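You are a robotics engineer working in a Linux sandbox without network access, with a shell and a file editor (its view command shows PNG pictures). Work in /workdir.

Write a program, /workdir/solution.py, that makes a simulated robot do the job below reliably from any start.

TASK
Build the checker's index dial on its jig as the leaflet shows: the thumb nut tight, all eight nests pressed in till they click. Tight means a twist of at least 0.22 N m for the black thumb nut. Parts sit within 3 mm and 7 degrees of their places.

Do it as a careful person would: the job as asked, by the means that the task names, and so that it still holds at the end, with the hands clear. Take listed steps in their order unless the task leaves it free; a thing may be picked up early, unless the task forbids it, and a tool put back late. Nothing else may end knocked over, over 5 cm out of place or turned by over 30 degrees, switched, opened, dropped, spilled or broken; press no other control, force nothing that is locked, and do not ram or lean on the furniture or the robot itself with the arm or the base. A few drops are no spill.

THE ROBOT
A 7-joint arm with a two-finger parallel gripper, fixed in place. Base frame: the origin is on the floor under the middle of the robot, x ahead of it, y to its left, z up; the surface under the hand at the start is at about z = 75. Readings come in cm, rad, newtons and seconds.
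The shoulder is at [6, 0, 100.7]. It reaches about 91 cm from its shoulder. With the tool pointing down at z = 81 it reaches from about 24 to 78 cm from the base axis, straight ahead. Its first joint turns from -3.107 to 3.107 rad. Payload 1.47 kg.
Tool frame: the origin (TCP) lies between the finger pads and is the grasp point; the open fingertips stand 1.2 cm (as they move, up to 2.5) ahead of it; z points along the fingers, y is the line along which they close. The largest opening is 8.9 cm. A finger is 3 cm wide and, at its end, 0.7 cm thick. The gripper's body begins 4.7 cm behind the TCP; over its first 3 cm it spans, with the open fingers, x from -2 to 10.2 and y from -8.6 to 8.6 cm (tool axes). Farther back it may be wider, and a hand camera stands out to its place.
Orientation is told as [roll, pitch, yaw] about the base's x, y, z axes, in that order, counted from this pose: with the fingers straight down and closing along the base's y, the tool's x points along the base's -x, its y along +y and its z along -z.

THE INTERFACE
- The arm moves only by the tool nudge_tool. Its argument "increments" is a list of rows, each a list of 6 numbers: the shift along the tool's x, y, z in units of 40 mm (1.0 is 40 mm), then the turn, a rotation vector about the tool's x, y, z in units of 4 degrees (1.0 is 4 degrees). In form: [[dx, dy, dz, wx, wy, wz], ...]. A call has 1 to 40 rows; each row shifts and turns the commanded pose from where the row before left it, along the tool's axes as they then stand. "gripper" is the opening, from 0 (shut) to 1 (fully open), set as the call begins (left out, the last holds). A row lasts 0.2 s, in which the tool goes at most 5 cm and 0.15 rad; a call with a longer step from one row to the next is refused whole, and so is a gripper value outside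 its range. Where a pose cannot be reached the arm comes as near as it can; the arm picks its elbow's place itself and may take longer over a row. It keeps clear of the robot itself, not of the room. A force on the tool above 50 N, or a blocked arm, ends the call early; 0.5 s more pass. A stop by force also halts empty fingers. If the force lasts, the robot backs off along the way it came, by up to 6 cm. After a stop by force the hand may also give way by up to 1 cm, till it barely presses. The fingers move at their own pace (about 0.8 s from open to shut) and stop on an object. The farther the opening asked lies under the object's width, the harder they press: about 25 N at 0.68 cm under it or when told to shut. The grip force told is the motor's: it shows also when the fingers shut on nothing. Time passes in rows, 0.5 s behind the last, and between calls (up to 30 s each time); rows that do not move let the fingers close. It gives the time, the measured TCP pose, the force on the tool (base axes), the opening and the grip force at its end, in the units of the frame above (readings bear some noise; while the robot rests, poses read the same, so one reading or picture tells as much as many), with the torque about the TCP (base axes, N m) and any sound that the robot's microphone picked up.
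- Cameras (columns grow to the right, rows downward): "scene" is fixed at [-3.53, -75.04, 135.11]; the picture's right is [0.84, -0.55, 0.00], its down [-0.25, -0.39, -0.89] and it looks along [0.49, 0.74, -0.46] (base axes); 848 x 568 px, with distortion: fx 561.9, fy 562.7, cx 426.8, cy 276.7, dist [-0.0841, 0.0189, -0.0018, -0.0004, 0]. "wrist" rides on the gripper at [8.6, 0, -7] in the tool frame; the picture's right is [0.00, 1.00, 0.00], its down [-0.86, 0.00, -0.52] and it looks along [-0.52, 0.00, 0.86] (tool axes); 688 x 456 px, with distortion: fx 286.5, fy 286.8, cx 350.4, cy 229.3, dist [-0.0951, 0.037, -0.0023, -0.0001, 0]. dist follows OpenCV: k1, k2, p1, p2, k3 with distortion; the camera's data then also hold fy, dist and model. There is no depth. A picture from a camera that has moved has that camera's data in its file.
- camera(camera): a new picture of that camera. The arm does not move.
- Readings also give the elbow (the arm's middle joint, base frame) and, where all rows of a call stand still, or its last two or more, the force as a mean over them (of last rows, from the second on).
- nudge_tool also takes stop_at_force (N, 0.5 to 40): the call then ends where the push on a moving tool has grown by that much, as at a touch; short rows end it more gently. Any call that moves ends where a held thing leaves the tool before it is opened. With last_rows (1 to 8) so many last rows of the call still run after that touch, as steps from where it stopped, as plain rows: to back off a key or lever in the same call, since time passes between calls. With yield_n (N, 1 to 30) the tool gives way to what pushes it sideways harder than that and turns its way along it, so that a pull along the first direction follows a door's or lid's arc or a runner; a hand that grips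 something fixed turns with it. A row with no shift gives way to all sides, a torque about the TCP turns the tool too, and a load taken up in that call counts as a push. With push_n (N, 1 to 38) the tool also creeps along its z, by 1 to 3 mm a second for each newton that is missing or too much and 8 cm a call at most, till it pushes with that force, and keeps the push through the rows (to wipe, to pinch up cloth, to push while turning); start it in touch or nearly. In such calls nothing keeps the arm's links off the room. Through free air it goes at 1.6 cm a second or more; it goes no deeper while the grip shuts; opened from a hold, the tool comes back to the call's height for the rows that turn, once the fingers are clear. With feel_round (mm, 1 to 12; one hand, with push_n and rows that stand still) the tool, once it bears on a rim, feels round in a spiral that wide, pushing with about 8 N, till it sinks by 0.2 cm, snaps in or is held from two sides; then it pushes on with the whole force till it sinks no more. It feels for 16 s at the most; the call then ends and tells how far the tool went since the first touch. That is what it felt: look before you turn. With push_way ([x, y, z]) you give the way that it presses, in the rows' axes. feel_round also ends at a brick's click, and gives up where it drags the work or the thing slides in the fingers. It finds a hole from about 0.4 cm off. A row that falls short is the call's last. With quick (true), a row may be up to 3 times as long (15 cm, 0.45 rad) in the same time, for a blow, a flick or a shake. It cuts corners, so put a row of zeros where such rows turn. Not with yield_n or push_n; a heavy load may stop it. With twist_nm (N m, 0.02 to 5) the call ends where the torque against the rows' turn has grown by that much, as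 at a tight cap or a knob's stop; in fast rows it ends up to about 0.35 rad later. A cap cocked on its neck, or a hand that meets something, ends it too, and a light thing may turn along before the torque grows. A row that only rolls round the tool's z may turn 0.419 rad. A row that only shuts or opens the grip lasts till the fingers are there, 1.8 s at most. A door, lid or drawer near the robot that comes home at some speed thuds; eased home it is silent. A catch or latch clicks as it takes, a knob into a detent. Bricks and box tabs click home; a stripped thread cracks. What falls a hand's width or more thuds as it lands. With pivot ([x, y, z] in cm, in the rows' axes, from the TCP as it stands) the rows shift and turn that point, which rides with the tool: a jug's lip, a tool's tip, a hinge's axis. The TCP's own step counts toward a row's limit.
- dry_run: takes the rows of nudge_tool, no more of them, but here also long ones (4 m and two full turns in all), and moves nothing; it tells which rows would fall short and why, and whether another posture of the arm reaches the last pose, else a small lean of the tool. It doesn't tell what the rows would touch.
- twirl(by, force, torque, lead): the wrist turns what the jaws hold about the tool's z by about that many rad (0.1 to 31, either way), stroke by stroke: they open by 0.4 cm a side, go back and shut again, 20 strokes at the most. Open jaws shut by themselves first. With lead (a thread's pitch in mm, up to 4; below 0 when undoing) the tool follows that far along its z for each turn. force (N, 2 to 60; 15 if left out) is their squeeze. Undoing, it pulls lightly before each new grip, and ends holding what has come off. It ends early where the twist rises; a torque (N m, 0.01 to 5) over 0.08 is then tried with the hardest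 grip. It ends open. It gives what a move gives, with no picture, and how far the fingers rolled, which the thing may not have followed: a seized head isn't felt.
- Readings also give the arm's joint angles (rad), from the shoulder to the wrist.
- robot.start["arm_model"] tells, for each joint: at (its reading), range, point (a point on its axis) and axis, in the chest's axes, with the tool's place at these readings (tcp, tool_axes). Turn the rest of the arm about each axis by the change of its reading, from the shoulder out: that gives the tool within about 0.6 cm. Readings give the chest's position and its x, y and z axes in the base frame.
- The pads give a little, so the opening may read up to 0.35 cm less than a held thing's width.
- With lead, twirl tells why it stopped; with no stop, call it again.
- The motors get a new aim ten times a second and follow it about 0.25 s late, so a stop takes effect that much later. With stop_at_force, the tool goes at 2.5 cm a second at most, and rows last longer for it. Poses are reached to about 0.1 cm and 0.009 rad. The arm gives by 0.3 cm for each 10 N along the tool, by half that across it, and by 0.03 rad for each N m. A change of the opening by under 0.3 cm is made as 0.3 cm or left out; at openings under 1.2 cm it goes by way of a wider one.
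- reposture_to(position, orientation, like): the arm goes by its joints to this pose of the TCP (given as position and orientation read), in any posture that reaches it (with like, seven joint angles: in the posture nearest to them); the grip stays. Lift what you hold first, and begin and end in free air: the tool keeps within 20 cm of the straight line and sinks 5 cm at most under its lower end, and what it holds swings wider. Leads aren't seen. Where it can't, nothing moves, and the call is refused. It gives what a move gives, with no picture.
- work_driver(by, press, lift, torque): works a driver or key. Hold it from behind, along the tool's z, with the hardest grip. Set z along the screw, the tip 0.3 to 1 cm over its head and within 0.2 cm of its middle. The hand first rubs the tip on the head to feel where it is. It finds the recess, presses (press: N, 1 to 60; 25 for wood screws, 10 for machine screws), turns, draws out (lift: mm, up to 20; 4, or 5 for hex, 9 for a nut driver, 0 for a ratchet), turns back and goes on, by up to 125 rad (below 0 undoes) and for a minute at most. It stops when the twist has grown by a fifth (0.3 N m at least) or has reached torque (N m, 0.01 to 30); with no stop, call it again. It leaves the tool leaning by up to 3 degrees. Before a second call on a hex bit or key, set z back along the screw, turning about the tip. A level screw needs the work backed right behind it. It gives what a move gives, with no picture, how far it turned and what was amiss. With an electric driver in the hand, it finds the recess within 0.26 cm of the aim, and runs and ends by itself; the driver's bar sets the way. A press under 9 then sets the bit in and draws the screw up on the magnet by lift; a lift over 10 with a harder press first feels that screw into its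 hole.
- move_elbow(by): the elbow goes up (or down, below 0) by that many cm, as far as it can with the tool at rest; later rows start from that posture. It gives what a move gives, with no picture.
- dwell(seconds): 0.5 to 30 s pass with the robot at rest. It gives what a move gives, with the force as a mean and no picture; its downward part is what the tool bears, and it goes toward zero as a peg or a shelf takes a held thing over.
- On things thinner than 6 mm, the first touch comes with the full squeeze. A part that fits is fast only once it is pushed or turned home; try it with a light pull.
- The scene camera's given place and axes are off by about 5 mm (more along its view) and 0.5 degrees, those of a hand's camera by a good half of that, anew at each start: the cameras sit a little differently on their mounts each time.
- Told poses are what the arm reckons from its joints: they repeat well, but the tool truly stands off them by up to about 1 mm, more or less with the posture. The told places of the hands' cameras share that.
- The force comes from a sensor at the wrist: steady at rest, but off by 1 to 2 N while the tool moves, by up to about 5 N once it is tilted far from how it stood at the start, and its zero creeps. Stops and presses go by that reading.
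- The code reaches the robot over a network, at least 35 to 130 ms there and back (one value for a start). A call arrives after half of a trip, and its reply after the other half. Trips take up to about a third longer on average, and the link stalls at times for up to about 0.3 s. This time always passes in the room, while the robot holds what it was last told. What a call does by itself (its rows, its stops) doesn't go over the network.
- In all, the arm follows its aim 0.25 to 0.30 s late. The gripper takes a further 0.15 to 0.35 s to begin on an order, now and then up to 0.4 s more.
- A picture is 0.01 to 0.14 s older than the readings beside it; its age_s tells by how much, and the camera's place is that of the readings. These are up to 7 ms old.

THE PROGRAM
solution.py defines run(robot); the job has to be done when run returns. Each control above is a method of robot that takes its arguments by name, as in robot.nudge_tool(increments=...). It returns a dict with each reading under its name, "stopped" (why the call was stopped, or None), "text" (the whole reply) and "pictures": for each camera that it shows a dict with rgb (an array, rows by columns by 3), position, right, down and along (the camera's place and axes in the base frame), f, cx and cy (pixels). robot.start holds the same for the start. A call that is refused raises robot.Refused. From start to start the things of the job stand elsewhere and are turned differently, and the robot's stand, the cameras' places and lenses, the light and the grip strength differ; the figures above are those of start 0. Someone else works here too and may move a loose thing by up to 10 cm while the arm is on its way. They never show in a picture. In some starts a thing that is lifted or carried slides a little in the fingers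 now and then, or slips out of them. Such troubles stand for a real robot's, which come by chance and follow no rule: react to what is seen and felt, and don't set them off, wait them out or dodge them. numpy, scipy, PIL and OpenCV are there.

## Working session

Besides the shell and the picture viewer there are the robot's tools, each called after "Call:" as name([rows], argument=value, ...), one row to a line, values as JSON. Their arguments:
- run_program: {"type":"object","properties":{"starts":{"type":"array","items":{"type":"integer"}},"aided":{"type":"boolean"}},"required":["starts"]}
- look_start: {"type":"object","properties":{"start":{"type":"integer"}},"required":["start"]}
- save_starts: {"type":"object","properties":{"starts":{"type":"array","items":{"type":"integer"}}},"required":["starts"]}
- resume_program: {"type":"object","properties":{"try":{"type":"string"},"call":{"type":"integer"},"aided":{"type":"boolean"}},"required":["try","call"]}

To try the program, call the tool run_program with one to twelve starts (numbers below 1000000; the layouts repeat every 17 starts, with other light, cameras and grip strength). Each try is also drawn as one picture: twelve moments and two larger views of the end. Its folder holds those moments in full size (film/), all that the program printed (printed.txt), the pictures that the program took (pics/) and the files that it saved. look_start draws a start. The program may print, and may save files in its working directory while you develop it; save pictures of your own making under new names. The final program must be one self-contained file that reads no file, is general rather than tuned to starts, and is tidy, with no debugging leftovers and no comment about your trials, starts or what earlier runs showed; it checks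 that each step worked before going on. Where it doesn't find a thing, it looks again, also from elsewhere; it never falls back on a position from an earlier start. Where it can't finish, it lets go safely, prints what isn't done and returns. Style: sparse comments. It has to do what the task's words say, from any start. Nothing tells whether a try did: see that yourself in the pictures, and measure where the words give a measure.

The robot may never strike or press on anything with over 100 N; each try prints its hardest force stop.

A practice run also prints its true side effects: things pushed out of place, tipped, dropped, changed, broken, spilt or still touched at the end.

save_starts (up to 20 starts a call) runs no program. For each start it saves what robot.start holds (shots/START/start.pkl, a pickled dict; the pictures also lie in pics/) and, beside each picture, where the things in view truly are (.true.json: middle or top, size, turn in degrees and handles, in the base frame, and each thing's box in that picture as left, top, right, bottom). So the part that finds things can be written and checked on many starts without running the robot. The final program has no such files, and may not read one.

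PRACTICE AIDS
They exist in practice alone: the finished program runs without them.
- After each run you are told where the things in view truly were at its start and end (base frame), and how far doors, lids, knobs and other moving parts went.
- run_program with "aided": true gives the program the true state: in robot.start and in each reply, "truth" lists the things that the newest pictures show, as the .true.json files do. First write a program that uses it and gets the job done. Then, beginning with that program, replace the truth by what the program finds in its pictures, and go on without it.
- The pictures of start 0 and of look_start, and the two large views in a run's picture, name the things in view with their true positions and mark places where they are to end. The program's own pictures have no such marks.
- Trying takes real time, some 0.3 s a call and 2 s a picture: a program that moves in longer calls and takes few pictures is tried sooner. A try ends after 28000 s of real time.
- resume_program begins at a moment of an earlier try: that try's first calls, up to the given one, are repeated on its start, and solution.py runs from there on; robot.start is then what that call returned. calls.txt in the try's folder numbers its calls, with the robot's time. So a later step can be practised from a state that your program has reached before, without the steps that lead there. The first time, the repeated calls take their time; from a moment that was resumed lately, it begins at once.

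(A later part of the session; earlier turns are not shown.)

View /workdir/dev/o2.png

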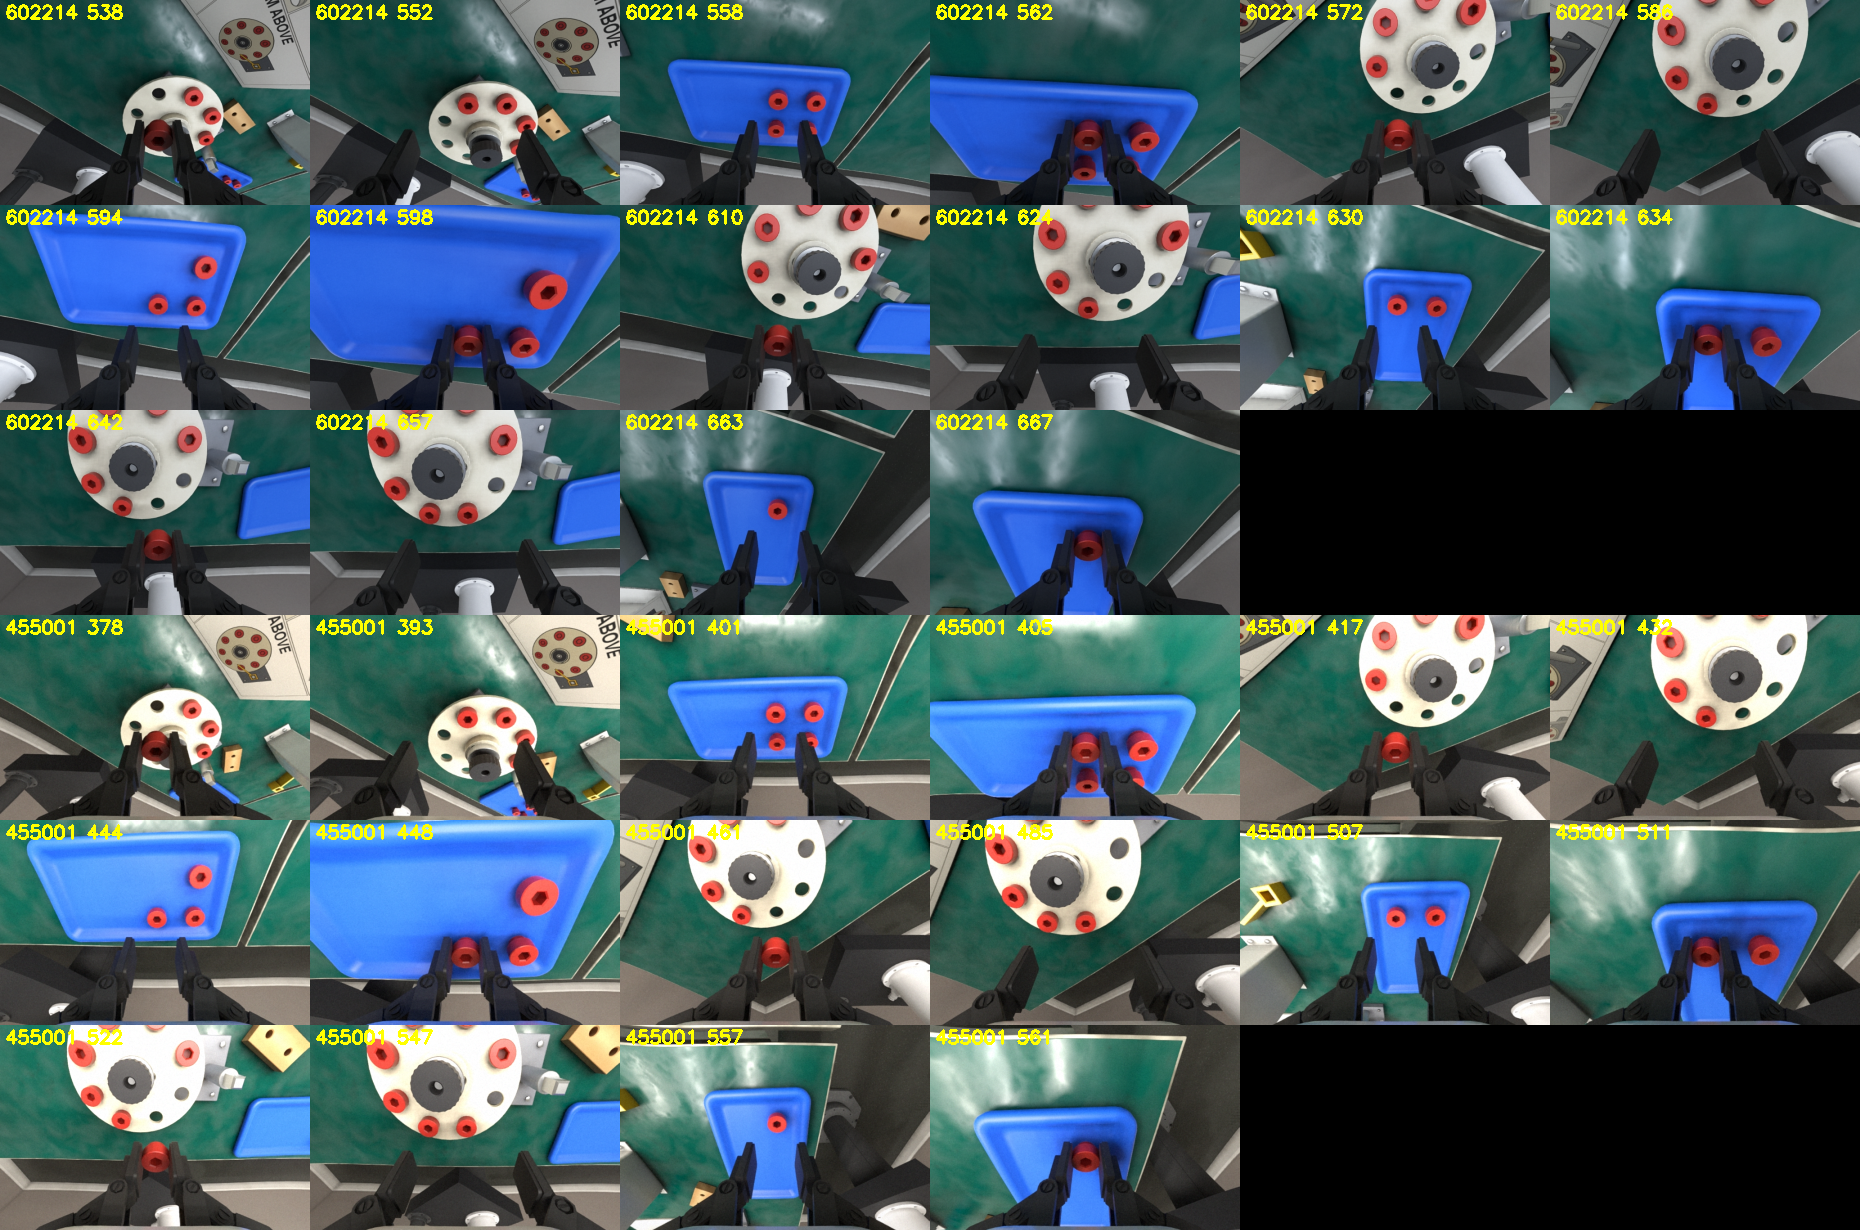

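Call:
resume_program(try="074_start518", call=325, aided=true)

```text
start 518: the program ran to its end; ended at 745 s after 62 calls; force stops 0; side effects: none; picture: runs/075_start518/film.png
truly, at the start (base frame, cm): bronze thrust ring middle [23.5, 57.3, 75.5], turned -9.0 degrees; dial hub middle [-4.6, 56.6, 76.2], turned 98.0 degrees; index dial middle [9.4, 48.4, 76.1], turned 122.0 degrees; steel clamp ring middle [11.6, 68.2, 75.5], turned 17.0 degrees; steel dowel middle [52.1, 26.9, 77.4], turned -68.0 degrees; steel dowel middle [53.7, 22.9, 77.4], turned -68.0 degrees; yellow reject gate middle [50.1, 44.3, 76.0], turned -90.0 degrees; red nest middle [36.0, 16.0, 76.3], turned -42.0 degrees; red nest middle [39.9, 12.5, 76.3], turned -42.0 degrees; red nest middle [43.8, 9.0, 76.3], turned -42.0 degrees; red nest middle [47.6, 5.5, 76.3], turned -42.0 degrees; red nest middle [39.6, 20.0, 76.3], turned -42.0 degrees; red nest middle [43.5, 16.5, 76.3], turned -42.0 degrees; red nest middle [47.4, 13.0, 76.3], turned -42.0 degrees; red nest middle [51.2, 9.6, 76.3], turned -42.0 degrees; black thumb nut middle [3.5, 65.2, 76.1], turned 41.0 degrees
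truly, at the end (base frame, cm): index dial middle [28.9, 41.6, 81.5], turned 134.0 degrees; steel clamp ring middle [28.8, 41.6, 83.1], turned 16.0 degrees; steel dowel middle [30.2, 40.3, 79.9], turned -90.0 degrees; yellow reject gate middle [50.1, 44.3, 76.0], turned -90.0 degrees; red nest middle [36.0, 16.0, 76.3], turned -42.0 degrees; red nest middle [39.9, 12.5, 76.3], turned -42.0 degrees; red nest middle [43.8, 9.0, 76.3], turned -42.0 degrees; red nest middle [47.6, 5.5, 76.3], turned -42.0 degrees; red nest middle [39.6, 20.0, 76.3], turned -42.0 degrees; red nest middle [43.5, 16.5, 76.3], turned -42.0 degrees; red nest middle [47.4, 13.0, 76.3], turned -42.0 degrees; red nest middle [51.2, 9.6, 76.3], turned -42.0 degrees; black thumb nut middle [28.9, 41.6, 84.7], turned 2.0 degrees; leaflet middle [34.4, 68.4, 88.3], turned -45.0 degrees; dowel holder middle [52.9, 24.9, 75.9], turned -68.0 degrees; nest tray middle [43.6, 12.8, 75.7], turned -42.0 degrees
end yaw 9.0 -52:0.02 -49:0.04 -46:0.02 -43:0.02 -40:0.03 -37:0.06 -34:0.10 -31:0.11 -28:0.00 -25:0.19 -23:0.18 -20:0.08 -17:0.12 -14:0.14 -12:0.18 -9:0.43 -6:0.34 -4:0.43 -1:0.35 2:0.41 4:0.44 7:0.43
slope, twist at the end angle [0.009 0.379]
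```

```bash
cd /workdir && cp dev/final_v4.py solution.py && cmp dev/final_v4.py solution.py && grep -c '^def run' solution.py && grep -nE "truth|open\(|imwrite|pickle|np\.load|np\.save|import os|import sys" solution.py; grep -n '#' solution.py | cut -c1-170; grep -n 'print(' solution.py; python -m pyflakes solution.py 2>&1 | head
```

```text
1
1202:        centres = patches(points[self.in_the_open(kind, points)], max(kind.radius, 2.5))
1228:    def in_the_open(self, kind, points):
1238:        return self.in_the_open(kind, point) and all(s.gap(point) > -0.2 for t in self.loose for s in t.solids())
34:# ---------------------------------------------------------------- geometry
145:# An outline is an array of rows: a point, the level normal that points out of the part, and
146:# a flag for edges at the foot of a wall, which show only where the wall faces the camera.
170:# ---------------------------------------------------------------- the things of the job
179:    level: float                # height of the face that is searched for
180:    channel: tuple              # mix of colours in which that face stands out
182:    period: float = 0.0         # turn after which it looks the same; 0 if round
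184:    width: float = 0.0          # across the grip
185:    band: tuple = (0.0, 0.0)    # heights between which the fingers may hold it
186:    offsets: tuple = (0.0,)     # how far off the middle of the pads it may be held
187:    drop: float = 0.0           # height over its seat at which the hand can go no lower
224:FIRM_TORQUE, LEAST_TORQUE = 0.45, 0.3   # N m
225:THREAD_LEAD = 1.5                       # mm
284:    stray: bool = False         # has fallen and does not stand as it did
324:# ---------------------------------------------------------------- vision
442:    # The told camera places are tied to the told TCP by a lever and a small constant offset.
644:# ---------------------------------------------------------------- the arm
646:# A state of the hand is [x, y, z, yaw, lean, roll], with the yaw unwrapped as the wrist joint allows.
783:# ---------------------------------------------------------------- planning
1009:# ---------------------------------------------------------------- the station
1022:        self.held = None            # its pose is counted from the tool
1024:        self.strays = []            # where fallen parts were thought to be
1264:# ---------------------------------------------------------------- the job
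1270:    place: np.ndarray           # in the jig's frame
1271:    entry: float                # how far over its place the part may first touch
1303:        self.origin = None          # the held thing as it stood before
1304:        self.astray = False         # whether the present step's part may be anywhere
1374:    # -- taking
1509:    # -- setting
1678:            # Only its colour tells the thrust ring from the bare flange under it.
1295:            print(f'{title}: {trouble}')
1702:        print(f'Stopping: {reason}')
1705:        print('Not done: ' + '; '.join(step.title for step in job.left) if job.left else 'The index dial is built.')
python3.13: No module named pyflakes
```

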